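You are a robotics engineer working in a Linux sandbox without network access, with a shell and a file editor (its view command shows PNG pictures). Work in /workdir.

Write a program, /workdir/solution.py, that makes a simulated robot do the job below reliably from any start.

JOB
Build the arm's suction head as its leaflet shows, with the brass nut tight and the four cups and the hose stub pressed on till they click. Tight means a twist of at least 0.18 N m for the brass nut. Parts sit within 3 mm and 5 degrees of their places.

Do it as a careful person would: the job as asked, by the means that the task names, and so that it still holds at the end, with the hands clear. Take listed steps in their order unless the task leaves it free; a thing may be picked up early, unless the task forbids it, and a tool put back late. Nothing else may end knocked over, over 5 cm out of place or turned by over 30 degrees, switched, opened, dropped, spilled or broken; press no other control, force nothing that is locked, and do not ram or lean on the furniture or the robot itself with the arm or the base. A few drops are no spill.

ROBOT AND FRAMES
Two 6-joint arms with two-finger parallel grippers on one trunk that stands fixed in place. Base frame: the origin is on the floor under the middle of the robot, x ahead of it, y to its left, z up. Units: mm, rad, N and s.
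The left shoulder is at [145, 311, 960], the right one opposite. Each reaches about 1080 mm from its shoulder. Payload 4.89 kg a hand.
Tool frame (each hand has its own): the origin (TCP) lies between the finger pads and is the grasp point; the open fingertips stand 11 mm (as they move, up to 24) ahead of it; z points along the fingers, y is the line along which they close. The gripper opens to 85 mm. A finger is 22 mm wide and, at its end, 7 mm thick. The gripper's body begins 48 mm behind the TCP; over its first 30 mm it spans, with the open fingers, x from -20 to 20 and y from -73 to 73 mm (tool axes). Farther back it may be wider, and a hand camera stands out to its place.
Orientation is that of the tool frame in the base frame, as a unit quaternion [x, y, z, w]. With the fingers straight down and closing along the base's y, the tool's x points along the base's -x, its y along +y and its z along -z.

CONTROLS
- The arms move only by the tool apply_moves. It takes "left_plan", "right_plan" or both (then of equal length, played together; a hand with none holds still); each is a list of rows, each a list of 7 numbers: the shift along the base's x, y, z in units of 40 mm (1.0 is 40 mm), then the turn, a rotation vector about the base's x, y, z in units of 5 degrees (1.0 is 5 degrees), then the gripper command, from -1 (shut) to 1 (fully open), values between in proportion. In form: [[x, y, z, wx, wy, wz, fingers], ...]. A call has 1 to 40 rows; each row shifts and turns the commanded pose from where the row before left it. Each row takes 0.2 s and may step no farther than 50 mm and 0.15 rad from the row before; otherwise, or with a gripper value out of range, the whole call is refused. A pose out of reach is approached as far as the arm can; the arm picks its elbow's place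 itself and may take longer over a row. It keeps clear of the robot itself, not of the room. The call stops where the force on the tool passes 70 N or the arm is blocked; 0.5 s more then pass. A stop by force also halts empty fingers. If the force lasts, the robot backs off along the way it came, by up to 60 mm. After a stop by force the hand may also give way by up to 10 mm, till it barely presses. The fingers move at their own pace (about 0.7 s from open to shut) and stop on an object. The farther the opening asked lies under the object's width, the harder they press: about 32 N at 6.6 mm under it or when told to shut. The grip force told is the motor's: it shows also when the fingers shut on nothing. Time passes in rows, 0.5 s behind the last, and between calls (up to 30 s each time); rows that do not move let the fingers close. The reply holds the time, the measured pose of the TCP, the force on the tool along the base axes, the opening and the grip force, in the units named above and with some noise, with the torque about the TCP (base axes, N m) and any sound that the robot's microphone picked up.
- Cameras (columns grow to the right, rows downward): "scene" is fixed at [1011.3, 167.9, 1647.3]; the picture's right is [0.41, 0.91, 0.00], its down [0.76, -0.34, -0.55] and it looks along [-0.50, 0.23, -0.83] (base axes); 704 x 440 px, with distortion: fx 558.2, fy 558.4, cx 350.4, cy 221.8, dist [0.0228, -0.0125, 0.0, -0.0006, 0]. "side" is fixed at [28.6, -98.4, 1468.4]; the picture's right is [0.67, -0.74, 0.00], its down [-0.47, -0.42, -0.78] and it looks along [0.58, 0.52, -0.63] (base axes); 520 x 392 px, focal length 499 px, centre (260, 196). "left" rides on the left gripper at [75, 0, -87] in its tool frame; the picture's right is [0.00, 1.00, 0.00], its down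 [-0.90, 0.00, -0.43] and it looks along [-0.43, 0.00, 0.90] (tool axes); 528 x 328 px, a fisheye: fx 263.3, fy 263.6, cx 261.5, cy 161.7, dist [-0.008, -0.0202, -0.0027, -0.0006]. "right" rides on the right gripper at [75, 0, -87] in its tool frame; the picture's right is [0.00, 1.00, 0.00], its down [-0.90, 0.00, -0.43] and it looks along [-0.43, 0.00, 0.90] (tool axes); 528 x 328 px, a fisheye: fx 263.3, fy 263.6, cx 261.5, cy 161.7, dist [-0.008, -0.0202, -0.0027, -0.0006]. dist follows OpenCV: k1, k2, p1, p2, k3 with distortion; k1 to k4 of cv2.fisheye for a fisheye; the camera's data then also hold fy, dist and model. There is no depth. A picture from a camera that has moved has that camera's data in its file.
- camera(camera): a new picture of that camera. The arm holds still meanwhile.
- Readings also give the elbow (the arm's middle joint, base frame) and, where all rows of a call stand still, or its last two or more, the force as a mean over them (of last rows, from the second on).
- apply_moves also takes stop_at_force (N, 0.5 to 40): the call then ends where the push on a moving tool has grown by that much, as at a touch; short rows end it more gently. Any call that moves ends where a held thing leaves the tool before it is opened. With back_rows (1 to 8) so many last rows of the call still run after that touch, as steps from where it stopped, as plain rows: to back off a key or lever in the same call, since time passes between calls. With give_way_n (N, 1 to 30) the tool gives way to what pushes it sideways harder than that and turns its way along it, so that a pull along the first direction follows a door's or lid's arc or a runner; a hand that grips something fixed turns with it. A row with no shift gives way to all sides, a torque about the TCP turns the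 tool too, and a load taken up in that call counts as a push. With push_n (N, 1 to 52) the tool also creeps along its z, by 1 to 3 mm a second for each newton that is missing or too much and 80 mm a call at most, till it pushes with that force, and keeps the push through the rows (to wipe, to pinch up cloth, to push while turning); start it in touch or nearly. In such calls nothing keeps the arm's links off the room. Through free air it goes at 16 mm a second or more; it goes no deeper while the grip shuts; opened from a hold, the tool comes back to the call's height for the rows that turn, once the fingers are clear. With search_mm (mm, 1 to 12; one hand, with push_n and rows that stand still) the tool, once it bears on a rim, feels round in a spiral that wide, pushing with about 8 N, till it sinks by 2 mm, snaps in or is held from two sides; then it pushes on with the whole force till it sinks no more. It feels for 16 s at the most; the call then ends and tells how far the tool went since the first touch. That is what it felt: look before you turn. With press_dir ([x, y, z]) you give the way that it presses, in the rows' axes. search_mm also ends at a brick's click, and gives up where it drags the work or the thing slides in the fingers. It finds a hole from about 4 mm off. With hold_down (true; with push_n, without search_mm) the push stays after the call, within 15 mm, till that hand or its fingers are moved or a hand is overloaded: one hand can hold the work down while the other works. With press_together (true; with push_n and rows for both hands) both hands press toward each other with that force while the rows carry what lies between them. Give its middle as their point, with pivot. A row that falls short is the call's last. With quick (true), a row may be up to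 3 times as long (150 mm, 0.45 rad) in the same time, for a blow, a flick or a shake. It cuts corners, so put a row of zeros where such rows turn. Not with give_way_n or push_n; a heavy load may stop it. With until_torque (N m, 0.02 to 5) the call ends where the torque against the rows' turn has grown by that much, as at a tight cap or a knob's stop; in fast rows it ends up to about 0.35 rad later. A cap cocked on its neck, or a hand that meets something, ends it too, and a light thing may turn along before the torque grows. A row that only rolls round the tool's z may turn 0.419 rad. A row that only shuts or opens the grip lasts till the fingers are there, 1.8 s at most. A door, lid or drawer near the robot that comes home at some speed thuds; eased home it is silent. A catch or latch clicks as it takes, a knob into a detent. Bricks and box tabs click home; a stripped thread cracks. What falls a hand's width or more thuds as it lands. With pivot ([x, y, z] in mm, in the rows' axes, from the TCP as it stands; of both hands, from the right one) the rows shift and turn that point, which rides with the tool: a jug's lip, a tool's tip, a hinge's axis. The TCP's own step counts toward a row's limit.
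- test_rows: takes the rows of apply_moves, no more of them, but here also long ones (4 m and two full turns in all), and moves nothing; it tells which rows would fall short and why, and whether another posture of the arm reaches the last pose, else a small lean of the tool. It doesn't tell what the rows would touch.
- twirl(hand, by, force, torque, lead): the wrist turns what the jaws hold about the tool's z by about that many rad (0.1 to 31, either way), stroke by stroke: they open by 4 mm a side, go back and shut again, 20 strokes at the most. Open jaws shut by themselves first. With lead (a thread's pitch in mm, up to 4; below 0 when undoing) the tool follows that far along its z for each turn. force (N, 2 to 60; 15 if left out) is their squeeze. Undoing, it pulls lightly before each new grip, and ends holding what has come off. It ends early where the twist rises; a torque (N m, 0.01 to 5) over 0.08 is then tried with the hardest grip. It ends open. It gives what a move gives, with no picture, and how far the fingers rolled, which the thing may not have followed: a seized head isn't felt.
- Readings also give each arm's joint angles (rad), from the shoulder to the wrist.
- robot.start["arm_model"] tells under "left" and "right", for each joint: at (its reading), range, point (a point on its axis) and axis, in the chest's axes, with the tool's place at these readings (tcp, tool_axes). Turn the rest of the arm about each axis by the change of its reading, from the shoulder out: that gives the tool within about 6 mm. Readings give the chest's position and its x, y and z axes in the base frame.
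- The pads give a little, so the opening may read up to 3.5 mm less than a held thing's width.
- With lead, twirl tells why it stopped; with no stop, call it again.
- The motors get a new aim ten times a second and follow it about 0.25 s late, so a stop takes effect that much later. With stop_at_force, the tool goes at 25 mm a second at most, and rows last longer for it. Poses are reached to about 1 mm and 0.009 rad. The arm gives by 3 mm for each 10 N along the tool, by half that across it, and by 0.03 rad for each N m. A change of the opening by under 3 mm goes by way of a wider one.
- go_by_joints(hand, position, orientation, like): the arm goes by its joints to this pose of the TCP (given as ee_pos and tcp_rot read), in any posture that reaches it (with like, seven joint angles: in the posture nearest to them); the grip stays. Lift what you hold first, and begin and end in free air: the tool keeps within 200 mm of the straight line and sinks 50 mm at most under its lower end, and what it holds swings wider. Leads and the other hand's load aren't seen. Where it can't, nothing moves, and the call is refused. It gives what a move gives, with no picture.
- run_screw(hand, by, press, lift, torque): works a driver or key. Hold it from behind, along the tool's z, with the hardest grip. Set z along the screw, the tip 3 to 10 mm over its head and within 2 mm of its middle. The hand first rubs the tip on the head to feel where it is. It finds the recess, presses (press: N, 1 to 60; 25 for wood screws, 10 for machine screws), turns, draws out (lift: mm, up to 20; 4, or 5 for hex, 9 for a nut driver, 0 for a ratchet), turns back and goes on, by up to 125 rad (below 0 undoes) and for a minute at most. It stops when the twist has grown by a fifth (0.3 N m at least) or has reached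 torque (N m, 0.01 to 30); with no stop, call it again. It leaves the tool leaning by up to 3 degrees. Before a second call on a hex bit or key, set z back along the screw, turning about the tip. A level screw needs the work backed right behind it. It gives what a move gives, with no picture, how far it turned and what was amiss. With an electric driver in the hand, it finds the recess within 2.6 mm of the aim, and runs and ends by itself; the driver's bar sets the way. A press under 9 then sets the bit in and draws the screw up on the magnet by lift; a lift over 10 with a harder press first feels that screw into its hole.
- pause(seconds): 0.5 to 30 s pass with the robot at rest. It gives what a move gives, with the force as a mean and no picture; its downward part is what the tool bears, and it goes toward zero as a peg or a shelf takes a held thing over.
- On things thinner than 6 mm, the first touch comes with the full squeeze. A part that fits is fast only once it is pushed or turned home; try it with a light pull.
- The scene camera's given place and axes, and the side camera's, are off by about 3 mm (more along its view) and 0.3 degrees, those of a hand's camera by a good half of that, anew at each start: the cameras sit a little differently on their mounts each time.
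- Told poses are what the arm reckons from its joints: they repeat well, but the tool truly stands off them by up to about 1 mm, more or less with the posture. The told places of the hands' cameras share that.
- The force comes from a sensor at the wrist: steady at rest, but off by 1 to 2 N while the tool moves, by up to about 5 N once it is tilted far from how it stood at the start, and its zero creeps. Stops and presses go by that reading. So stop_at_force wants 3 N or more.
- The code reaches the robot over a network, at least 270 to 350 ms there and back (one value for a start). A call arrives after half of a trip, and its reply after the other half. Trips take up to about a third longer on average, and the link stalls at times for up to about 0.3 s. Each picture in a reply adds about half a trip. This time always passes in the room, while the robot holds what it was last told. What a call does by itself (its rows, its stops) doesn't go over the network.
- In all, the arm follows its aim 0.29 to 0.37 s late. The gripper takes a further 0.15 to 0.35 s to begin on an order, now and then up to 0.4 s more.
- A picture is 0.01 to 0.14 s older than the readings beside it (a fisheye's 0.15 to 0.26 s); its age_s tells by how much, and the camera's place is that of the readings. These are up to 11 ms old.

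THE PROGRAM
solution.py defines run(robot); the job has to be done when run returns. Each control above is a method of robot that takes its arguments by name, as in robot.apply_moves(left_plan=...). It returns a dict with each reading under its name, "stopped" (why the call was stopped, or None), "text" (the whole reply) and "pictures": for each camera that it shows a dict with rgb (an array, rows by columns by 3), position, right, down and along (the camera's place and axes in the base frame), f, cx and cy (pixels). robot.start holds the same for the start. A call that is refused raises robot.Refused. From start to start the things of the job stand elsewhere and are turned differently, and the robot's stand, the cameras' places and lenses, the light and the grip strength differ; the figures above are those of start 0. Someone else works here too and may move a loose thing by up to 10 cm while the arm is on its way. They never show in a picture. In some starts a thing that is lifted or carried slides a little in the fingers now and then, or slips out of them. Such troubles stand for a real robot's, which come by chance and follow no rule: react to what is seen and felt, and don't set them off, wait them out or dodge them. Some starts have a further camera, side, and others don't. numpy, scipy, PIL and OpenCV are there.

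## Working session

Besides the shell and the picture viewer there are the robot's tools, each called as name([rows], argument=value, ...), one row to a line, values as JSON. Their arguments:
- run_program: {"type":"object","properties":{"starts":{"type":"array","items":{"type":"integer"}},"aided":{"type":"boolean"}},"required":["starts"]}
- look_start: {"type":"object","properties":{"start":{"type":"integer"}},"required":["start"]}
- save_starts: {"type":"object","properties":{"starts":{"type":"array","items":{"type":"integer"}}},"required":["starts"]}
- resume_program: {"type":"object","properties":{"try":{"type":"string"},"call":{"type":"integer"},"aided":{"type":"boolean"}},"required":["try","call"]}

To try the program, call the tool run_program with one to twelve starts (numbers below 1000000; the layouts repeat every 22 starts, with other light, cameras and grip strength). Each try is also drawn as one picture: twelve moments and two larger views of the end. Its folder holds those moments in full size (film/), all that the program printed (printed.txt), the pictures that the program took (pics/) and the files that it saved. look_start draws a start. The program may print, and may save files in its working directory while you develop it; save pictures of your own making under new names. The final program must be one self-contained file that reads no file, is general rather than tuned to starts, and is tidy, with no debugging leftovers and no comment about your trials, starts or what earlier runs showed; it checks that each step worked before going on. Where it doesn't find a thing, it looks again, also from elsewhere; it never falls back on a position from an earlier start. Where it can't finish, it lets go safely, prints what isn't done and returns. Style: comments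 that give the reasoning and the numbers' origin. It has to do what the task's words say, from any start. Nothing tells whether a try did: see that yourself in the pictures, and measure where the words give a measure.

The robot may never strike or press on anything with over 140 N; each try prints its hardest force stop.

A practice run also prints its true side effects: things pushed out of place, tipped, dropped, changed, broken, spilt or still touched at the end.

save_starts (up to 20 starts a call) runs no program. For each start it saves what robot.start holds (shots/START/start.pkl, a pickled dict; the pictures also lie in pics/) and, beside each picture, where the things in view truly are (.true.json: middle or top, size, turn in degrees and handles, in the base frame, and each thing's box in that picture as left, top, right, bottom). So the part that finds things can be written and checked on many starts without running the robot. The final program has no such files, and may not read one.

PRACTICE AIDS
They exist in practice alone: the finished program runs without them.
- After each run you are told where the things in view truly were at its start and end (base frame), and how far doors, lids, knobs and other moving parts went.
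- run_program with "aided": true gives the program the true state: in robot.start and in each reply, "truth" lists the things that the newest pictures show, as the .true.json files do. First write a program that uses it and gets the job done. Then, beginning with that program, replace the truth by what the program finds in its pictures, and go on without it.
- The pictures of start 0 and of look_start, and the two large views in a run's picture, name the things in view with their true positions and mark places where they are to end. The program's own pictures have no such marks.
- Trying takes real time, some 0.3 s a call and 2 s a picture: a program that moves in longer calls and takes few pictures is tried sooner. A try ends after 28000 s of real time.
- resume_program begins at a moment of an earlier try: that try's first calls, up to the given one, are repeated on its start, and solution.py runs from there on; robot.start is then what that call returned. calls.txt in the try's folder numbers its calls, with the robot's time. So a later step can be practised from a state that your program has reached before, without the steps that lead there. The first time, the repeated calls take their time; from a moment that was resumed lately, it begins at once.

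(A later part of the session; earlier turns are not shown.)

```bash
cd /workdir; wc -l src/*.py; cat src/1_shapes.py src/2_fit.py
```

```text
  256 src/1_shapes.py
  188 src/2_fit.py
  295 src/3_find.py
  142 src/4_arm.py
  607 src/5_job.py
 1488 total
from itertools import chain, count, product

import cv2
import numpy as np
from scipy.spatial.transform import Rotation

UP = np.array([0.0, 0.0, 1.0])
BENCH = 740.0
CELL = 2.0
TURNS = np.radians(np.arange(0, 360, 6))


class Trouble(Exception):
    """A step did not work out."""


def spin(vector):
    return Rotation.from_rotvec(vector).as_matrix()


def wrap(angle, period=2 * np.pi):
    return (angle + period / 2) % period - period / 2


def flat(angle):
    return np.array([np.cos(angle), np.sin(angle), 0.0])


class Pose:
    """A rigid placement: origin p and axes R (as columns)."""

    def __init__(self, p=(0, 0, 0), R=np.eye(3)):
        self.p, self.R = np.array(p, float), np.array(R, float)

    @staticmethod
    def upright(x, y, z=BENCH, yaw=0.0):
        return Pose((x, y, z), spin(yaw * UP))

    def __matmul__(self, other):
        return Pose(self.out(other.p), self.R @ other.R)

    def inverse(self):
        return Pose(-self.p @ self.R, self.R.T)

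    def out(self, points):
        return np.asarray(points) @ self.R.T + self.p

    def into(self, points):
        return (np.asarray(points) - self.p) @ self.R

    def shifted(self, shift):
        return Pose(self.p + shift, self.R)

    def nudged(self, step):
        """Shifted by step[:3] and turned about its own origin by step[3:], both in the outer axes."""
        return Pose(self.p + step[:3], spin(step[3:]) @ self.R)

    def near(self, other, distance, angle):
        return np.linalg.norm(self.p - other.p) < distance and np.sum(self.R * other.R) > 1 + 2 * np.cos(angle)

    @property
    def yaw(self):
        return np.arctan2(self.R[1, 0], self.R[0, 0])

    @property
    def tilt(self):
        return np.arccos(np.clip(self.R[2, 2], -1, 1))


def tube(radius, z0, z1, bore=0.0, at=(0, 0)):
    return np.array([*at, (z0 + z1) / 2]), np.array([radius, radius, (z1 - z0) / 2]), bore


def box(x0, x1, y0, y1, z0, z1):
    lo, hi = np.array([x0, y0, z0], float), np.array([x1, y1, z1], float)
    return (lo + hi) / 2, abs(hi - lo) / 2, None


def edge(points, sides, face, crease, tone):
    """Rows of: point, normal of the wall, face (+1 top, -1 bottom), crease, tone."""
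    return np.column_stack([points, sides, np.tile([face, crease, tone], (len(points), 1))])


def rim(radius, z, face=1, crease=True, tone=0, at=(0, 0)):
    """A circular edge; a negative radius makes it the mouth of a bore."""
    ring = np.array([flat(a) for a in np.linspace(0, 2 * np.pi, int(np.clip(4 * abs(radius), 14, 72)), endpoint=False)])
    return edge(np.array([*at, z]) + abs(radius) * ring, np.sign(radius) * ring, face, crease, tone)


def outline(x0, x1, y0, y1, z, face=1, crease=True, tone=0):
    """The four edges of a level rectangle."""
    corners = np.array([[x0, y0, z], [x1, y0, z], [x1, y1, z], [x0, y1, z]], float)
    rows = []
    for a, b in zip(corners, np.roll(corners, -1, axis=0)):
        length = np.linalg.norm(b - a)
        points = a + np.outer(np.arange(2, length - 1, 2.5), (b - a) / length)
        rows.append(edge(points, np.tile(np.cross(b - a, UP) / length, (len(points), 1)), face, crease, tone))
    return np.vstack(rows)


class Shape:
    """Solids, which tell what hides or touches what, and the edges that show in a picture."""

    def __init__(self, solids, edges=()):
        self.solids = solids
        self.edges = np.vstack([np.zeros((0, 9)), *edges])
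        beside = self.edges[:, :3] + 0.5 * self.edges[:, 3:6] - 0.5 * np.outer(self.edges[:, 6], UP)
        self.edges = self.edges[self.distance(beside) > 0]
        self.height = max(middle[2] + half[2] for middle, half, _ in solids)

    def distance(self, points):
        """About how far points (own frame) lie outside the shape; below zero inside."""
        nearest = np.full(points.shape[:-1], np.inf)
        for middle, half, bore in self.solids:
            d = abs(points - middle)
            if bore is None:
                across = np.maximum(d[..., 0] - half[0], d[..., 1] - half[1])
            else:
                radius = np.hypot(d[..., 0], d[..., 1])
                across = np.maximum(radius - half[0], bore - radius) if bore else radius - half[0]
            nearest = np.minimum(nearest, np.maximum(across, d[..., 2] - half[2]))
        return nearest

    def lowest(self, pose):
        """The height of the shape's lowest point."""
        up = abs(pose.R[2])
        return min(pose.out(middle)[2] - (up @ half if bore is None else up[2] * half[2] + np.hypot(*up[:2]) * half[0])
                   for middle, half, bore in self.solids)


class Part(Shape):
    def __init__(self, name, solids, edges, paint, width, tips, aside=0.0, play=8.0, mouth=94.0, seat=0.0, fold=0,
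                 falls=(), flanks=()):
        super().__init__(solids, edges)
        self.name, self.paint, self.width, self.tips, self.aside = name, paint, width, tips, aside
        self.play, self.mouth, self.seat, self.fold, self.flanks = play, mouth, seat, fold, flanks
        self.middle = self.height / 2 * UP
        grid = np.mgrid[-75:76:3, -75:76:3, self.height:0:-4].reshape(3, -1).T
        self.skin = grid[abs(self.distance(grid) + 1) <= 2]
        self.radius = np.hypot(*self.skin[:, :2].T).max()
        self.tipping = np.arctan2(solids[0][1][1], self.height / 2)
        self.rests = [Rest(self, 0, width), *[Rest(self, *fall) for fall in falls]]
        self.upright = self.rests[0]


class Rest:
    """A way for a part to lie on the bench: tipped about its y by so many degrees, its middle over the origin.
    A tipped part is gripped across this width, at this height up its axis."""

    def __init__(self, part, tilt, width, hold=15.0):
        self.part, self.tilt, self.width, self.hold = part, np.radians(tilt), width, hold
        self.lying = 0 < tilt < 180
        R = spin([0, self.tilt, 0])
        self.pose = Pose(-R @ part.middle, R)
        self.pose = self.pose.shifted(-part.lowest(self.pose) * UP)
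        self.height = self.pose.out(part.skin)[:, 2].max()
        fold = 1 if self.lying else part.fold
        self.turns = TURNS[:len(TURNS) // fold] if fold in (1, 4) else [0.0]
        patch = np.stack(np.mgrid[-40:41, -40:41, 0:1], -1)[:, :, 0] * CELL
        outside = np.min([part.distance(self.pose.into(patch + z * UP)) for z in np.arange(2, self.height, 2)], axis=0)
        self.around, self.slices = abs(outside - 6) < 2, []
        levels, names = np.array(list(part.paint)), np.array(list(part.paint.values()))
        for z in self.height * np.array([0.55, 0.85]) if self.lying else self.pose.out(np.outer(levels, UP))[:, 2]:
            points = self.pose.into(patch + z * UP)
            inside, colour = part.distance(points) < -0.5, names[abs(points[..., 2:] - levels).argmin(axis=2)]
            self.slices += [(z, name, inside & (colour == name)) for name in set(colour[inside])]


class Stack:
    """Parts that move as one. members are (part, pose in the stack's frame)."""
    flanks = ()

    def __init__(self, pose):
        self.pose, self.members, self.edges = pose, [], np.zeros((0, 9))

    def add(self, part, pose):
        pose = self.pose.inverse() @ pose
        self.members.append((part, pose))
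        if part is not SEAL:
            rows = part.edges
            self.edges = np.vstack([self.edges, np.hstack([pose.out(rows[:, :3]), rows[:, 3:6] @ pose.R.T, rows[:, 6:]])])

    def parts(self):
        return [(part, self.pose @ pose) for part, pose in self.members]

    def distance(self, points):
        return np.min([part.distance(pose.into(points)) for part, pose in self.members], axis=0)


SPIGOT = (58.0, 0.0)
PINS = [43.0 * flat(k * np.pi / 2)[:2] for k in range(4)]
BOLTS = [37.0 * flat((k + 0.5) * np.pi / 2)[:2] for k in range(4)]

BODY = Part('head body',
            [tube(45, 0, 9.5), box(40, 72, -14, 14, 0, 9.5), tube(28, 0, 30, 22), tube(24.5, 0, 37, 22),
             tube(3.9, 0, 94), tube(6, 0, 20, at=SPIGOT)],
            [rim(44.9, 9.1, crease=False, tone=-1), rim(44.8, 0.8, -1, False, -1),
             outline(40, 72, -14, 14, 9.1, 1, False, -1),
             rim(6, 19.6, tone=1, at=SPIGOT), *[rim(3.25, 11.7, tone=1, at=bolt) for bolt in BOLTS]],
            {5: 'black', 25: 'black'}, width=8, tips=45, fold=1)
STUB = Part('hose stub', [tube(13, 0, 16.5, 6.2), tube(10, 0, 49, 7)],
            [rim(10.05, 49.2), rim(-7.05, 49.2, tone=1), rim(10.1, 16.9, -1, False, 1), rim(12.8, 0, -1, False, -1)],
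            {6: 'black', 42: 'grey'}, width=20, tips=27, mouth=20, seat=10,
            falls=[(95, 20, 33)], flanks=[(10, 24, 48), (13, 1, 13)])
IMPELLER = Part('impeller', [tube(21, 0, 14, 4.2), tube(8, 0, 28, 4.2)],
                [rim(7.95, 28), rim(-4.1, 28.2, tone=1), rim(21, 0, -1), rim(-4.1, 0, -1, tone=1)],
                {5: 'yellow', 22: 'yellow'}, width=16, tips=17, play=4, seat=10,
                falls=[(90, 42), (131, 42, 8)])
SEAL = Part('seal ring', [tube(29.2, 0, 8, 25)],
            [rim(29.15, 7.7), rim(-25, 7.2), rim(29.2, 0, -1, False)],
            {4: 'orange'}, width=4.2, tips=2.5, aside=26.9, mouth=37, seat=30)
FILTER = Part('pleated filter', [tube(20, 0, 24, 4.2)],
              [rim(19.85, 24.1), rim(-4.2, 23.6, tone=1), rim(19.8, 0.3, -1, False, -1), rim(-4.2, 0.3, -1, tone=1)],
              {5: 'grey', 22: 'grey'}, width=40, tips=8, seat=38,
              falls=[(90, 40)], flanks=[(19.8, 1, 23)])
COVER = Part('filter cover', [tube(28, 0, 28, 25), tube(28, 3, 28, 4.2)],
             [rim(27.9, 27.9), rim(-4.1, 28, tone=1), rim(27.85, 0, -1), rim(-25, 0, -1, tone=1)],
             {5: 'grey', 26: 'grey'}, width=56, tips=8, seat=38,
             falls=[(90, 56), (180, 56)], flanks=[(27.9, 1, 27)])
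CROSS = Part('nozzle cross',
             [box(-53, 53, -9, 9, 0, 8), box(-9, 9, -53, 53, 0, 8), tube(17, 0, 8, 4.2), tube(12, 0, 19.6, 4.2),
              *[tube(3, 0, 17, at=pin) for pin in PINS]],
             [rim(11.9, 19.6), rim(-4.1, 19.6, tone=1), rim(17, 8),
              outline(-53, 53, -9, 9, 8), outline(-9, 9, -53, 53, 8)],
             {5: 'grey'}, width=24, tips=10, seat=66, fold=4)
LIGHT = Part('light ring', [tube(25, 0, 10.6, 12.3)],
             [rim(24.85, 10.6), rim(-12.3, 10.6), rim(24.9, 0.3, -1), rim(-12.3, 0.3, -1)],
             {5: 'blue'}, width=50, tips=2, mouth=86, seat=74, fold=12,
             falls=[(90, 50), (180, 50, 5)], flanks=[(24.9, 1, 10)])
NUT = Part('brass nut', [tube(14, 0, 14, 4.2)],
           [rim(14, 14), rim(-4.2, 14, tone=1), rim(14, 0, -1), rim(-4.2, 0, -1, tone=1)],
           {5: 'yellow', 13: 'yellow'}, width=28, tips=6, seat=86,
           falls=[(90, 28), (180, 28, 7)], flanks=[(14, 1, 13)])
CUP = Part('suction cup', [tube(9.4, 0, 26, 3.4), tube(11, 26, 29, 9)],
           [rim(11, 28.9), rim(-2.8, 25, tone=1), rim(9.35, 0, -1, tone=-1), rim(-3.6, 0, -1, tone=1)],
           {5: 'teal', 22: 'teal'}, width=19, tips=9, mouth=83, seat=74,
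           falls=[(88, 19), (180, 19, 10)], flanks=[(9.4, 1, 22)])

PALM = [box(-20, 20, -73, 73, -78, -48), tube(42, -240, -78)]
CAMERA_CASE = box(40, 100, -26, 26, -130, -70)


def tip_reach(opening):
    """How far the fingertips stand ahead of the TCP: felt on the bench at these openings."""
    return np.interp(opening, [0, 20, 28, 40, 50, 59, 70, 85], [24.2, 24.3, 23.9, 22.8, 21.1, 19.3, 16.6, 11])


def hand_shape(opening, *more):
    """The gripper in the tool frame, with more solids if given."""
    y, tip = opening / 2, tip_reach(opening)
    solids = [*PALM, *more]
    for side in (-1, 1):
        solids += [box(-11, 11, side * y, side * (y + 7.5), tip - 22, tip),
                   box(-14, 14, side * y, side * (y + 16), tip - 40, tip - 22),
                   box(-20, 20, side * y, side * min(y + 42, 73), -48, tip - 40)]
    return Shape(solids)


# ---------------------------------------------------------------- seeing

class View:
    """A picture and the camera that took it. mount is the error of the camera's told pose."""

    def __init__(self, picture, mount=np.zeros(6)):
        self.lens = picture
        self.rgb = picture['rgb'].astype(np.float32)
        u, _, vt = np.linalg.svd(np.column_stack([picture[k] for k in ('right', 'down', 'along')]))
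        self.told = Pose(picture['position'], u @ vt)
        self.mount = mount
        self.hidden_by = []

    def camera(self, mount=None):
        return self.told @ Pose().nudged(self.mount if mount is None else mount)

    def project(self, points, mount=None):
        lens = self.lens
        x, y, z = np.moveaxis(self.camera(mount).into(points), -1, 0)
        k = np.append(lens.get('dist', []), np.zeros(5))
        if lens.get('model') == 'fisheye':
            r = np.hypot(x, y) + 1e-9
            t = np.minimum(np.arctan2(r, z), 1.4)
            scale = t * np.polyval([k[3], k[2], k[1], k[0], 1], t * t) / r
            x, y = x * scale, y * scale
        else:
            x, y = x / np.maximum(z, 1), y / np.maximum(z, 1)
            r2 = np.minimum(x * x + y * y, 1.5)
            scale = np.polyval([k[4], k[1], k[0], 1], r2)
            x, y = (x * scale + 2 * k[2] * x * y + k[3] * (r2 + 2 * x * x),
                    y * scale + 2 * k[3] * x * y + k[2] * (r2 + 2 * y * y))
        return np.stack([lens['f'] * x + lens['cx'], lens.get('fy', lens['f']) * y + lens['cy']], -1)

    def in_frame(self, pixels, margin=3):
        size = np.array(self.rgb.shape[1::-1])
        return np.all((pixels > margin) & (pixels < size - 1 - margin), axis=-1)

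    def sees(self, points, shapes, margin):
        """Which points have a free line of sight past shapes, a list of (shape, pose)."""
        sight = self.camera().p - points
        sight /= np.linalg.norm(sight, axis=1, keepdims=True)
        steps = np.r_[1:20:1.5, 20:110:3]
        marched = points[:, None] + steps[None, :, None] * sight[:, None]
        free = np.ones(len(points), bool)
        for shape, pose in shapes:
            free &= np.all(shape.distance(pose.into(marched)) > np.minimum(margin, 0.1 * steps - 0.3), axis=1)
        return free


def visible_edges(view, shape, pose, others):
    """The edge rows that should show in this view. A part on its side also shows the flanks of its round walls."""
    rows, eye = shape.edges, pose.into(view.camera().p)
    sight = eye - rows[:, :3]
    sight /= np.linalg.norm(sight, axis=1, keepdims=True)
    wall, face = np.sum(sight * rows[:, 3:6], axis=1), sight[:, 2] * rows[:, 6]
    rows = rows[np.where(face > 0, (rows[:, 7] > 0) | (wall < 0), wall > 0.15)]
    for radius, z0, z1 in shape.flanks if abs(pose.R[2, 2]) < 0.5 else ():
        for sense in (-1, 1):
            side = flat(np.arctan2(eye[1], eye[0]) + sense * np.arccos(min(radius / np.hypot(*eye[:2]), 1)))
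            points = radius * side + np.outer(np.arange(z0, z1, 1.5), UP)
            rows = np.vstack([rows, edge(points, np.tile(side, (len(points), 1)), 0, True, 0)])
    rows = rows[view.in_frame(view.project(pose.out(rows[:, :3])))]
    points = pose.out(rows[:, :3])
    return rows[view.sees(points, [(shape, pose)], 0.3) & view.sees(points, others + view.hidden_by, 1.2)]


class Trace:
    """How strong an edge the picture has at each offset across each expected edge point."""
    STEP = 0.25

    def __init__(self, view, rows, pose, reach):
        self.view, self.points = view, rows[:, :3]
        self.pixels = view.project(pose.out(self.points))
        tangents = np.where(rows[:, 6:7], np.cross(UP, rows[:, 3:6]), UP)
        along = view.project(pose.out(self.points + 0.1 * tangents)) - self.pixels
        along /= np.linalg.norm(along, axis=1, keepdims=True)
        self.normals = along[:, ::-1] * [1, -1]
        outward = view.project(pose.out(self.points + 0.1 * rows[:, 3:6])) - self.pixels
        self.normals *= np.sign(np.sum(outward * self.normals, axis=1))[:, None]
        offsets = np.arange(-reach - 3, reach + 3.01, self.STEP)
        line = self.pixels[:, None] + offsets[None, :, None] * self.normals[:, None]
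        profile = 0
        for aside in (-1, 0, 1):
            at = (line + aside * along[:, None]).astype(np.float32)
            profile = profile + cv2.remap(view.rgb, at[..., 0], at[..., 1], cv2.INTER_CUBIC,
                                          borderMode=cv2.BORDER_REPLICATE) / 3
        drop = profile[:, :-8] - profile[:, 8:]
        self.offsets = offsets[4:-4]
        self.strength = np.linalg.norm(drop, axis=2) * (drop.sum(axis=2) * rows[:, 8:9] >= 0)

    def support(self, shifts):
        """Summed edge evidence if the whole outline lay shifted by so many pixels."""
        index = np.rint((self.normals @ shifts.T - self.offsets[0]) / self.STEP).astype(int)
        found = np.take_along_axis(self.strength, np.clip(index, 0, len(self.offsets) - 1), axis=1)
        return np.sum(found / (found + 25), axis=0)

    def peaks(self, reach):
        """Sub-pixel place of the strongest edge near each point, and whether there is one."""
        s = self.strength
        crest = (s >= np.roll(s, 1, axis=1)) & (s >= np.roll(s, -1, axis=1)) & (abs(self.offsets) <= reach)
        weighted = np.sqrt(s) * crest * np.exp(-0.5 * (self.offsets / reach) ** 2)
        best = np.argmax(weighted, axis=1)
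        top = s[np.arange(len(s)), best] * (weighted.max(axis=1) > 0)
        near = abs(self.offsets - self.offsets[best][:, None]) <= 1.5
        weights = np.clip(s - 0.65 * top[:, None], 0, None) * near + 1e-9 * near
        offsets = weights @ self.offsets / weights.sum(axis=1)
        return self.pixels + offsets[:, None] * self.normals, top > 9


STANDING = np.array([30, 30, 1e-3, 1e-6, 1e-6, 0.3])
ROUGH = np.array([30, 30, 4, 1e-6, 1e-6, 0.3])
MOUNT_SPREAD = np.array([1.5, 1.5, 2.5, 0.003, 0.003, 0.003])


class Fit:
    """Fits a shape's edges to pictures. spread tells how far the guess may be off (x, y, z, turns)."""

    def __init__(self, views, shape, guess, spread=STANDING, others=(), reach=4.0, axes=np.eye(3), calibrate=False):
        others, mount = list(others), views[0].mount
        origin = np.append(np.zeros(6), mount if calibrate else [])
        spread = np.append(spread, MOUNT_SPREAD if calibrate else [])
        state = origin.copy()
        self.pose, self.mount, self.share, self.count = guess, mount, 0.0, 0
        edges = [(view, visible_edges(view, shape, guess, others)) for view in views]
        edges = [(view, rows) for view, rows in edges if len(rows)]
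        if sum(len(rows) for _, rows in edges) < 12:
            return
        spans = axes.T[:2] * np.reshape(reach, (-1, 1))
        starts = [guess.shifted(self.slide(view, rows, guess, spans)) for view, rows in edges]
        state[:3] = (starts[0].p - guess.p) @ axes

        def placed(s):
            return guess.nudged(np.append(axes @ s[:3], axes @ s[3:6]))

        for band in (3.0, 2.0, 1.5, 1.2):
            if band == 2.0:
                edges = [(view, visible_edges(view, shape, self.pose, others)) for view, _ in edges]
                edges = [(view, rows) for view, rows in edges if len(rows)]
                if not edges:
                    return
            traces = [Trace(view, rows, start, band) for (view, rows), start in zip(edges, starts)]
            peaks = [trace.peaks(band) for trace in traces]
            found = np.concatenate([ok for _, ok in peaks])

            def misses(s):
                pose, m = placed(s), s[6:] if calibrate else None
                return np.concatenate([np.sum((t.view.project(pose.out(t.points), m) - at) * t.normals, axis=1)
                                       for t, (at, _) in zip(traces, peaks)])

            small = np.tile([1e-3] * 3 + [1e-5] * 3, 2)
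            miss = misses(state)
            slope = np.column_stack([(misses(state + h * e) - miss) / h for h, e in zip(small, np.eye(len(state)))])
            step = np.zeros(len(state))
            for _ in range(5):
                # Neighbouring edge points err alike, so each counts as good to about 1 px only.
                weights = found / (1 + ((miss + slope @ step) / (0.3 * band)) ** 2)
                normal = (slope.T * weights) @ slope + np.diag(spread ** -2.0)
                step = -np.linalg.solve(normal, slope.T @ (weights * miss) + state / spread ** 2)
            state += step
            self.pose = placed(state)
            starts = [self.pose] * len(views)
            if calibrate:
                self.mount = state[6:].copy()
                for view in views:
                    view.mount = self.mount
        hits, rows = found & (abs(miss + slope @ step) < 0.7), np.vstack([rows for _, rows in edges])
        keyed = hits[abs(np.cross(rows[:, :3], rows[:, 3:6])[:, 2]) > 15]
        self.count, self.share = len(hits), min(np.mean(hits), np.mean(keyed) + 0.12 if len(keyed) >= 10 else 1)

    @property
    def good(self):
        return bool(self.share > 0.5 and self.count >= 20)

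    @property
    def weight(self):
        return self.share * np.sqrt(self.count)

    @staticmethod
    def slide(view, rows, guess, spans):
        """The shift, within these two vectors either way, at which the outline finds the most edge."""
        middle = guess.out(rows[:, :3].mean(axis=0))
        pixels = 100 * (view.project(middle + spans / 100) - view.project(middle))
        lengths = np.linalg.norm(pixels, axis=1)
        shares = np.stack(np.meshgrid(*[np.linspace(-1, 1, 2 * int(n / 0.7) + 3) for n in lengths]), -1).reshape(-1, 2)
        support = Trace(view, rows, guess, np.ceil(np.hypot(*lengths))).support(shares @ pixels)
        return shares[np.argmax(support * (1 - 0.05 * np.sum(shares ** 2, axis=1)))] @ spans
```

```bash
cd /workdir; cat src/3_find.py src/4_arm.py
```

```text
def ramp(values, nothing, full):
    return np.clip((values - nothing) / (full - nothing), 0, 1)


def level_grid(middle, reach):
    ticks = np.arange(-reach, reach, CELL)
    return np.stack(np.meshgrid(middle[0] + ticks, middle[1] + ticks, indexing='ij'), -1)


def colours(view):
    """For each colour of the kit, and for the bench's wood, how well each pixel matches it (0 to 1)."""
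    logs = np.log(cv2.GaussianBlur(view.rgb, (0, 0), 0.6) + 4)
    tones = np.dstack([logs.mean(axis=2), logs[..., 0] - logs[..., 1], logs[..., 2] - logs[..., 1]])
    counts, reds, blues = np.histogram2d(*tones[tones[..., 0] > 4][:, 1:].T, 50, [(-0.1, 0.4), (-0.55, -0.05)])
    counts = cv2.GaussianBlur(counts, (0, 0), 1.5)
    i, j = np.nonzero((counts >= cv2.dilate(counts, np.ones((5, 5)))) & (counts >= 0.2 * counts.max()))
    wood = min(np.column_stack([reds[i], blues[j]]) + 0.005, key=lambda tint: tint @ [0.8, 1])
    bare = np.float32(np.all(abs(tones[..., 1:] - wood) < 0.05, axis=2) & (tones[..., 0] > 3.8))[..., None]
    local = cv2.blur(np.dstack([tones * bare, bare]), (81, 81)) + 0.02 * np.array([4.7, *wood, 1])
    light, red, blue = np.moveaxis(tones - local[..., :3] / local[..., 3:], 2, 0)
    lit = ramp(light, -1.3, -0.9)
    return {'bench': lit * ramp(abs(red), 0.1, 0.06) * ramp(blue, 0.11, 0.07) * ramp(blue, -0.22, -0.14),
            'black': 1 - lit,
            'grey': lit * ramp(blue, 0.05, 0.12) * ramp(blue, 0.42, 0.32) * ramp(red, -0.35, -0.22) * ramp(red, 0.04, -0.02),
            'teal': ramp(red, -0.3, -0.6),
            'blue': ramp(blue, 0.3, 0.5) * ramp(red, -0.7, -0.5),
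            'yellow': ramp(blue, -0.15, -0.35) * ramp(red, 0.36, 0.26),
            'orange': lit * ramp(red, 0.1, 0.28)}


def silhouettes(view, shapes):
    """The pixels that these parts cover, and a few more all round."""
    mask = np.zeros(view.rgb.shape[:2], np.uint8)
    for part, pose in shapes:
        cv2.fillConvexPoly(mask, cv2.convexHull(np.int32(view.project(pose.out(part.skin)))), 1)
    return cv2.dilate(mask, np.ones((9, 9))) > 0


class Snapshot:
    """How a held part looks in the hand's camera. As that rides with the fingers, it stays so unless the part slides,
    which shows as a shift up or down the picture."""

    def __init__(self, view, part, pose):
        mask = cv2.erode(np.uint8(silhouettes(view, [(part, pose)])), np.ones((5, 5)))
        for middle, half, _ in view.hand.solids[len(PALM):]:
            corners = view.tool.out(middle + (half + 0.8) * list(product((-1, 1), repeat=3)))
            cv2.fillConvexPoly(mask, cv2.convexHull(np.int32(view.project(corners))), 0)
        self.mask = mask > 0
        self.then = self.creases(view)[self.mask]

    @staticmethod
    def creases(view):
        """How sharply the picture changes from row to row, faint and strong edges counting much alike."""
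        change = np.linalg.norm(cv2.Sobel(np.log(cv2.GaussianBlur(view.rgb, (0, 0), 0.7) + 8), -1, 0, 1), axis=2)
        return change / (change + 0.5)

    def matches(self, view):
        now = self.creases(view)
        likeness = {rows: np.corrcoef(self.then, np.roll(now, rows, axis=0)[self.mask])[0, 1] for rows in range(-20, 21)}
        best = max(likeness, key=likeness.get)
        note('snapshot', best, likeness[best])
        return abs(best) <= 1 and likeness[best] > 0.22


class Survey:
    """A picture's colours, laid out on level planes over a square of the bench."""

    def __init__(self, view, middle, reach, ignore=()):
        self.view, self.grid, self.lookups = view, level_grid(middle, reach), {}
        covered = silhouettes(view, ignore)
        self.colours = {name: np.where(covered, name == 'bench', match) for name, match in colours(view).items()}

    def plane(self, image, height):
        if height not in self.lookups:
            points = np.dstack([self.grid, np.full(self.grid.shape[:2], BENCH + height)])
            self.lookups[height] = np.float32(self.view.project(points))
        return cv2.remap(np.float32(image), self.lookups[height], None, cv2.INTER_LINEAR)

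    def candidates(self, rest, number, within=True):
        """What looks like a part resting in this way on the bench, as (score, pose), the best first."""
        def mean_over(plane, mask, yaw):
            turned = cv2.warpAffine(np.float32(mask), cv2.getRotationMatrix2D((40, 40), np.degrees(yaw), 1), mask.shape)
            return cv2.filter2D(plane, -1, turned / turned.sum(), borderType=cv2.BORDER_CONSTANT).clip(0)

        around = np.maximum(*[self.plane(self.colours['bench'], height) for height in (0, rest.height)])
        slices = [(self.plane(self.colours[colour], height), mask) for height, colour, mask in rest.slices]
        best, yaws = np.zeros((2, *self.grid.shape[:2]))
        for yaw in rest.turns:
            score = mean_over(around, rest.around, yaw)
            for plane, mask in slices:
                score *= mean_over(plane, mask, yaw) ** (1 / len(slices))
            yaws[score > best] = yaw
            best = np.maximum(best, score)
        found, best = [], best * within
        for _ in range(number):
            at = np.unravel_index(best.argmax(), best.shape)
            found.append((best[at], Pose.upright(*self.grid[at], yaw=yaws[at]) @ rest.pose))
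            best[np.linalg.norm(self.grid - self.grid[at], axis=2) < rest.part.radius + 12] = 0
        return found


def turned(pose, turns, about=np.zeros(3)):
    """The pose turned by each of these angles round the vertical through a point of its own."""
    return [Pose(pose.out(about)) @ Pose.upright(0, 0, 0, turn) @ Pose(-pose.R @ about, pose.R) for turn in turns]


def locate(view, shape, guesses, others, reach):
    """Fits a resting shape from the best of some guesses. Its height is left free, as a camera that sits a little
    off along its view sees everything too large or too small; it is then slid along the line of sight to where
    it rests."""
    fit = max((Fit([view], shape, guess, ROUGH, others, reach) for guess in guesses), key=lambda f: f.weight)
    fit = Fit([view], shape, fit.pose, ROUGH, others, reach=2)
    sight = fit.pose.out(shape.edges[:, :3].mean(axis=0)) - view.camera().p
    fit.pose = fit.pose.shifted(sight * (guesses[0].p[2] - fit.pose.p[2]) / sight[2])
    return fit


def lamps(view, foot):
    """For a light ring with its lower face here: the bearing of one of the twelve white lamps, and how plain they are."""
    angles = np.linspace(0, 2 * np.pi, 144, endpoint=False)
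    pixels = np.float32(view.project(foot + [19 * flat(a) + LIGHT.height * UP for a in angles]))
    red = cv2.remap(view.rgb[..., 0], pixels[None], None, cv2.INTER_LINEAR)[0]
    wave = red @ np.exp(12j * angles) / red.sum()
    return np.angle(wave) / 12, abs(wave)


class Thing:
    """A loose part. brought says that the robot has set it down within easy reach."""

    def __init__(self, rest, pose, brought=False):
        self.rest, self.part, self.pose, self.brought = rest, rest.part, pose, brought

    @staticmethod
    def at(rest, place, yaw, brought=False):
        return Thing(rest, Pose.upright(*place[:2], BENCH, yaw) @ rest.pose, brought)

    @property
    def place(self):
        return np.append(self.pose.out(self.part.middle)[:2], BENCH)

    @property
    def yaw(self):
        return (self.pose @ self.rest.pose.inverse()).yaw


class Bench:
    """What is known of the bench: where it is bare, where the loose parts are, and the head so far."""
    MIDDLE, REACH = (620, 100), 700

    def __init__(self):
        self.loose, self.mistaken, self.stacks, self.fallen = [], [], [], set()
        self.grid = level_grid(self.MIDDLE, self.REACH)
        self.bare, self.pale = np.zeros((2, *self.grid.shape[:2]), np.float32)
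        self.safe, self.likely = self.bare > 0, self.bare >= 0

    def head(self):
        return [member for stack in self.stacks for member in stack.parts()]

    def standing(self, but=None):
        return [(thing.part, thing.pose) for thing in self.loose if thing is not but] + self.head()

    def survey(self, view, wanted):
        """Finds the wanted parts in a picture of the whole bench: the surest first, one to a place."""
        survey = Survey(view, self.MIDDLE, self.REACH, self.head())
        found = [(score, Thing(rest, pose)) for part in set(wanted)
                 for rest in (part.rests if part in self.fallen else [part.upright])
                 for score, pose in survey.candidates(rest, 8, self.likely)]
        wanted, things = list(wanted), []
        for score, thing in sorted(found, key=lambda f: -f[0]):
            part = thing.part
            taken = [other.place for other in things] + [p for other, p in self.mistaken if other is part]
            if part in wanted and score > 0.35 and all(np.linalg.norm(thing.place - p) > 35 for p in taken):
                wanted.remove(part)
                things.append(Thing.at(part.upright, thing.place, thing.yaw))
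        return things

    def map(self, view):
        """Adds a picture to the map of bare wood; what is not bare in any picture counts as clutter."""
        survey = Survey(view, self.MIDDLE, self.REACH, self.standing())
        self.bare = np.maximum(self.bare, cv2.blur(survey.plane(survey.colours['bench'], 0), (3, 3)))
        self.pale = np.maximum(self.pale, cv2.blur(survey.plane(survey.colours['grey'], 0), (25, 25)))
        _, labels, stats, _ = cv2.connectedComponentsWithStats(
            cv2.morphologyEx(np.uint8(self.bare > 0.5), cv2.MORPH_OPEN, np.ones((5, 5))))
        top = np.uint8(labels == 1 + stats[1:, cv2.CC_STAT_AREA].argmax())
        self.margin = CELL * cv2.distanceTransform(top, cv2.DIST_L2, 5)
        depth = CELL * cv2.distanceTransform(1 - top, cv2.DIST_L2, 5)
        heights = np.minimum(2.5 * depth, np.where(self.pale > 0.25, 265, 30))
        points = np.dstack([self.grid, BENCH + heights])[::4, ::4]
        self.clutter = points[(depth[::4, ::4] > 2) & (depth[::4, ::4] < 200)]

    def obstacles(self, near, but=None):
        points = np.vstack([self.clutter, *[pose.out(part.skin) for part, pose in self.standing(but)]])
        return points[np.hypot(*(points - near)[:, :2].T) < 450]

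    def free_spots(self, part, near, limits):
        """Bare spots for a part, the best first: roomy, near a place, and within limits, a list of (arm, farthest)."""
        grid, room = self.grid[::4, ::4], self.margin[::4, ::4]
        for other, pose in self.standing():
            room = np.minimum(room, np.linalg.norm(grid - pose.p[:2], axis=2) - other.radius - 40 * (other is BODY))
        rating = np.minimum(room - part.radius, 45) - 0.06 * np.linalg.norm(grid - near[:2], axis=2)
        rating[(room < min(part.radius + 8, 62)) | ~self.safe[::4, ::4]] = -np.inf
        for arm, farthest in limits:
            distance = np.linalg.norm(grid - arm.shoulder[:2], axis=2)
            rating[(distance > farthest) | (distance < 380)] = -np.inf
        spots = []
        while len(spots) < 10 and rating.max() > -np.inf:
            spots.append(np.append(grid[np.unravel_index(rating.argmax(), rating.shape)], BENCH))
            rating[np.linalg.norm(grid - spots[-1][:2], axis=2) < 60] = -np.inf
        return spots

    def mark_safe(self):
        """Walls in shade can look like wood, so things are set down only within the patch that the kit lay on."""
        cells = [(thing.pose.p[:2] - self.grid[0, 0])[::-1] / CELL for thing in self.loose if thing.part is not STUB]
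        patch = cv2.fillConvexPoly(np.uint8(self.safe), cv2.convexHull(np.int32(cells)), 1)
        outside = CELL * cv2.distanceTransform(1 - patch, cv2.DIST_L2, 5)
        self.safe, self.likely = outside < 14, (outside < 300) * np.where(self.margin > 0, 1, 0.7)

    def shun(self, spot):
        self.safe &= np.linalg.norm(self.grid - spot[:2], axis=2) > 50

    def sightings(self, view, survey, rests, thing):
        """The ways in which a picture may show a thing, as (fit, thing), in groups by place, the likeliest first."""
        part, guess = thing.part, thing.place
        known = [other.place for other in self.loose if other is not thing]
        found = [(score, Thing(rest, pose)) for rest in rests for score, pose in survey.candidates(rest, 4) if score > 0.3]
        found += [(0.8, thing)] * (thing.rest in rests[1:])
        found.sort(key=lambda f: np.linalg.norm(f[1].place - guess) / 300 - f[0]
                   + any(np.linalg.norm(f[1].place - p) < 20 for p in known))
        while found:
            place, fits = found[0][1].place, []
            others = [(other, pose) for other, pose in self.standing(thing) if np.linalg.norm(pose.p - place) > 30]
            for score, seen in [f for f in found if np.linalg.norm(f[1].place - place) < 20]:
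                found.remove((score, seen))
                for turns in np.radians([[0, -12, 12], [168, 180, 192]]) if seen.rest.lying else [seen.rest.turns]:
                    fit = locate(view, part, turned(seen.pose, turns, part.middle), others, 18 if part is BODY else 6)
                    note('seen', part.name, round(np.degrees(seen.rest.tilt)), score, fit)
                    if fit.good and (fit.share > 0.6 or not seen.rest.tilt):
                        fits.append((fit, Thing(seen.rest, fit.pose)))
            yield fits

    def recognise(self, view, thing):
        """Measures a loose part in a close picture; it may have been moved by a hand's width, or have fallen over."""
        part, survey = thing.part, Survey(view, thing.place, 170, self.head())
        for rests in ([part.upright], part.rests)[part in self.fallen:]:
            fits = next(filter(None, self.sightings(view, survey, rests, thing)), [])
            fit, seen = max(fits, key=lambda f: f[0].weight * (1 + 0.1 * (f[1].pose.R[:, 2] @ thing.pose.R[:, 2] > 0.7)),
                            default=(None, None))
            if fit and (fit.share > 0.7 or len(rests) == len(part.rests)):
                if part is LIGHT and not seen.rest.lying:
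                    bearing, plainness = lamps(view, seen.place)
                    note('lamps', plainness)
                    seen = Thing.at(LIGHT.rests[0 if plainness > 0.09 else -1], seen.place, bearing)
                thing.rest, thing.pose = seen.rest, seen.pose
                self.loose = [t for t in self.loose if t is thing or np.linalg.norm(t.place - thing.place) > 18]
                return True
        return False

    def fit_on(self, part, pose):
        """Notes a part as fitted. The cross can turn on the body, so it begins a stack of its own."""
        if part in (BODY, CROSS):
            self.stacks.append(Stack(Pose.upright(*pose.p[:2], BENCH, pose.yaw)))
        self.stacks[-1].add(part, pose)

    def move_head(self, top):
        motion = top @ self.stacks[-1].pose.inverse()
        for stack in self.stacks:
            stack.pose = motion @ stack.pose

    def follow_head(self, view, held=()):
        """Measures the head, by its upper stack, where it was last seen."""
        top = self.stacks[-1]
        fit = Fit([view], top, top.pose, others=held, reach=4)
        note('head', fit)
        if fit.good:
            self.move_head(fit.pose)
        return fit.good

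    def find_head(self, view, held=()):
        """Measures the head when it may have been shifted or turned, and each stack's own turn."""
        base, top = self.stacks[0], self.stacks[-1]
        for guess in [top.pose] + [pose for _, pose in Survey(view, top.pose.p, 170).candidates(BODY.upright, 3)]:
            fit = locate(view, top, turned(guess, TURNS), held, 22)
            note('find head', guess.p, fit)
            if not fit.good:
                continue
            self.move_head(fit.pose)
            if base is not top:
                fit = locate(view, base, turned(base.pose, TURNS), [*top.parts(), *held], 2)
                note('base', fit)
                base.pose = Pose.upright(*top.pose.p, fit.pose.yaw) if fit.good else base.pose
            return fit.good
        return False


# ---------------------------------------------------------------- moving

DOWN = np.diag([1.0, -1.0, -1.0])
CAMERA = Pose((75, 0, -87.8), spin([0, -0.4456, 0]) @ spin([0, 0, np.pi / 2]))
STILL = np.zeros(6)


def tool(p, yaw, lean=0.0):
    """Fingers down with the camera on the side of yaw, then leant so that the camera comes on top."""
    return Pose(p, spin(yaw * UP) @ spin([0, -lean, 0]) @ DOWN)


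def lean_of(pose):
    return np.arcsin(pose.R[2, 0])


def rows_along(poses):
    return [[*(b.p - a.p) / 40, *Rotation.from_matrix(b.R @ a.R.T).as_rotvec(degrees=True) / 5]
            for a, b in zip(poses, poses[1:])]


class Arm:
    UPPER_AND_FORE, ASIDE, AHEAD, HAND = 817.0, 134.0, 100.0, 242.0
    LAST_JOINT = 2.95

    def __init__(self, robot, name):
        self.robot, self.name = robot, name
        self.side = 1 if name == 'left' else -1
        self.shoulder = np.add(robot.start['chest position'], robot.start['arm_model'][name]['point'][0])
        self.offset, self.mount = np.zeros(3), np.zeros(6)
        self.asked, self.sunk, self.clicked, self.beyond = 85.0, 0.0, False, []
        self.read(robot.start)

    def read(self, reply):
        self.reply = reply
        self.told = Pose(reply[f'{self.name}_ee_pos'], Rotation.from_quat(reply[f'{self.name}_tcp_rot']).as_matrix())
        self.opening = reply[f'{self.name}_width']
        self.force = np.array(reply[f'{self.name}_contact_force'])
        self.squeeze = reply[f'{self.name}_finger_force']
        self.twist = reply[f'{self.name}_ft_torque'][2]
        self.last_joint = self.side * reply[f'{self.name}_joint angles'][-1]
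        self.clicked |= 'snap' in reply['text']

    @property
    def pose(self):
        return self.told.shifted(self.offset)

    def distance(self, p):
        return np.hypot(*(p - self.shoulder)[:2])

    def posture(self, pose):
        """For a tool pose: the bearing of the arm's plane, the last joint's angle, the length of arm
        to spare, and the middles of the wrist's three housings."""
        wrist = pose.out([0, 0, -self.HAND]) - self.shoulder
        heading = np.arctan2(wrist[1], wrist[0]) + self.side * np.arcsin(min(self.ASIDE / np.hypot(*wrist[:2]), 1))
        across = flat(heading + np.pi / 2)
        ahead = np.cross(pose.R[:, 2], across)
        ahead /= np.linalg.norm(ahead)
        corner = wrist - self.AHEAD * ahead
        return (heading, np.arctan2(-ahead @ pose.R[:, 1], -ahead @ pose.R[:, 0]),
                self.UPPER_AND_FORE - np.hypot(corner @ flat(heading), corner[2]),
                self.shoulder + [wrist, corner, corner + self.side * self.ASIDE * across])

    def easy_yaw(self, p):
        """The tool's yaw over a place with the last joint in the middle of its range."""
        return self.posture(tool(p, 0))[0] + np.pi

    def within_reach(self, pose):
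        """The pose, drawn in towards the shoulder as far as it has to be."""
        while (slack := self.posture(pose)[2]) < 8:
            pose = pose.shifted((9 - slack) * (self.shoulder - pose.p) * [1, 1, 0] / self.distance(pose.p))
        return pose

    def path(self, start, goals, step):
        """Poses a row apart along straight ways, kept in reach, turning in the sense that spares the last joint."""
        poses = [start]
        for goal in map(self.within_reach, goals):
            start = poses[-1]
            turn = sum(self.posture(goal)[:2]) - sum(self.posture(start)[:2])
            turn += wrap(goal.yaw - start.yaw - turn)
            tip = Rotation.from_matrix(start.R.T @ spin(-turn * UP) @ goal.R).as_rotvec()
            least = max(np.linalg.norm(goal.p - start.p) / step, np.hypot(turn, np.linalg.norm(tip)) / 0.14)
            for rows in count(max(int(np.ceil(least - 0.02)), 1)):
                leg = [self.within_reach(Pose(start.p + t * (goal.p - start.p), spin(t * turn * UP) @ start.R @ spin(t * tip)))
                       for t in np.linspace(0, 1, rows + 1)[1:]]
                if all(np.linalg.norm(b.p - a.p) < 49 for a, b in zip([start] + leg, leg)):
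                    break
            poses += leg
        return poses

    def play(self, rows, **options):
        """Runs up to 40 rows and returns why they were stopped, if they were."""
        plan = [[*map(float, row), self.asked / 42.5 - 1] for row in rows]
        self.read(self.robot.apply_moves(**{f'{self.name}_plan': plan}, **options))
        if self.reply['stopped']:
            self.sunk = 0.0
        elif 'push_n' in options:
            self.sunk = 0.385 * options['push_n']
        return self.reply['stopped']

    def way(self, goals, step):
        start, self.sunk = self.pose.shifted(self.sunk * self.pose.R[:, 2]), 0.0
        return self.path(start, goals, step)

    def go(self, *goals, step=45.0, settle=0, **options):
        """Through free air; settle adds rows of rest, so that a picture taken next is sharp and true."""
        poses = self.way(goals, step)
        poses += poses[-1:] * settle
        for first in range(0, len(poses) - 1, 40):
            leg = poses[first:first + 41]
            stopped = self.play(rows_along(leg), **options)
            if stopped:
                raise Trouble(f'the {self.name} arm was {stopped}')
            if not self.pose.near(leg[-1], 10, 0.1):
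                self.beyond += poses[-1:] * bool(np.linalg.norm(self.force) < 12)
                raise Trouble(f'the {self.name} arm falls short')

    def feel(self, shift, force=6.0):
        """Moves slowly until the tool meets something, and tells whether it did."""
        step = max(8.0, np.linalg.norm(shift) / 30)
        return bool(self.play(rows_along(self.way([self.pose.shifted(shift)], step)), stop_at_force=force))

    def push(self, force, **options):
        return self.play([STILL] * 3, push_n=force, **options)

    def rolling(self, by, pace=0.41):
        """Rows that turn the tool about its own z, clockwise from above."""
        rows = max(int(np.ceil(abs(by) / pace)), 1)
        return [[0, 0, 0, *self.told.R[:, 2] * np.degrees(by / rows) / 5]] * rows

    def grip(self, opening):
        self.asked = float(np.clip(opening, 0, 85))
        self.play([STILL] * 2)

    def look(self):
        view = View(self.robot.camera(camera=self.name)['pictures'][self.name], self.mount)
        view.tool, view.hand = view.told @ CAMERA.inverse(), hand_shape(self.opening)
        view.hidden_by = [(view.hand, view.tool)]
        self.offset = view.tool.p - self.told.p
        return view
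```

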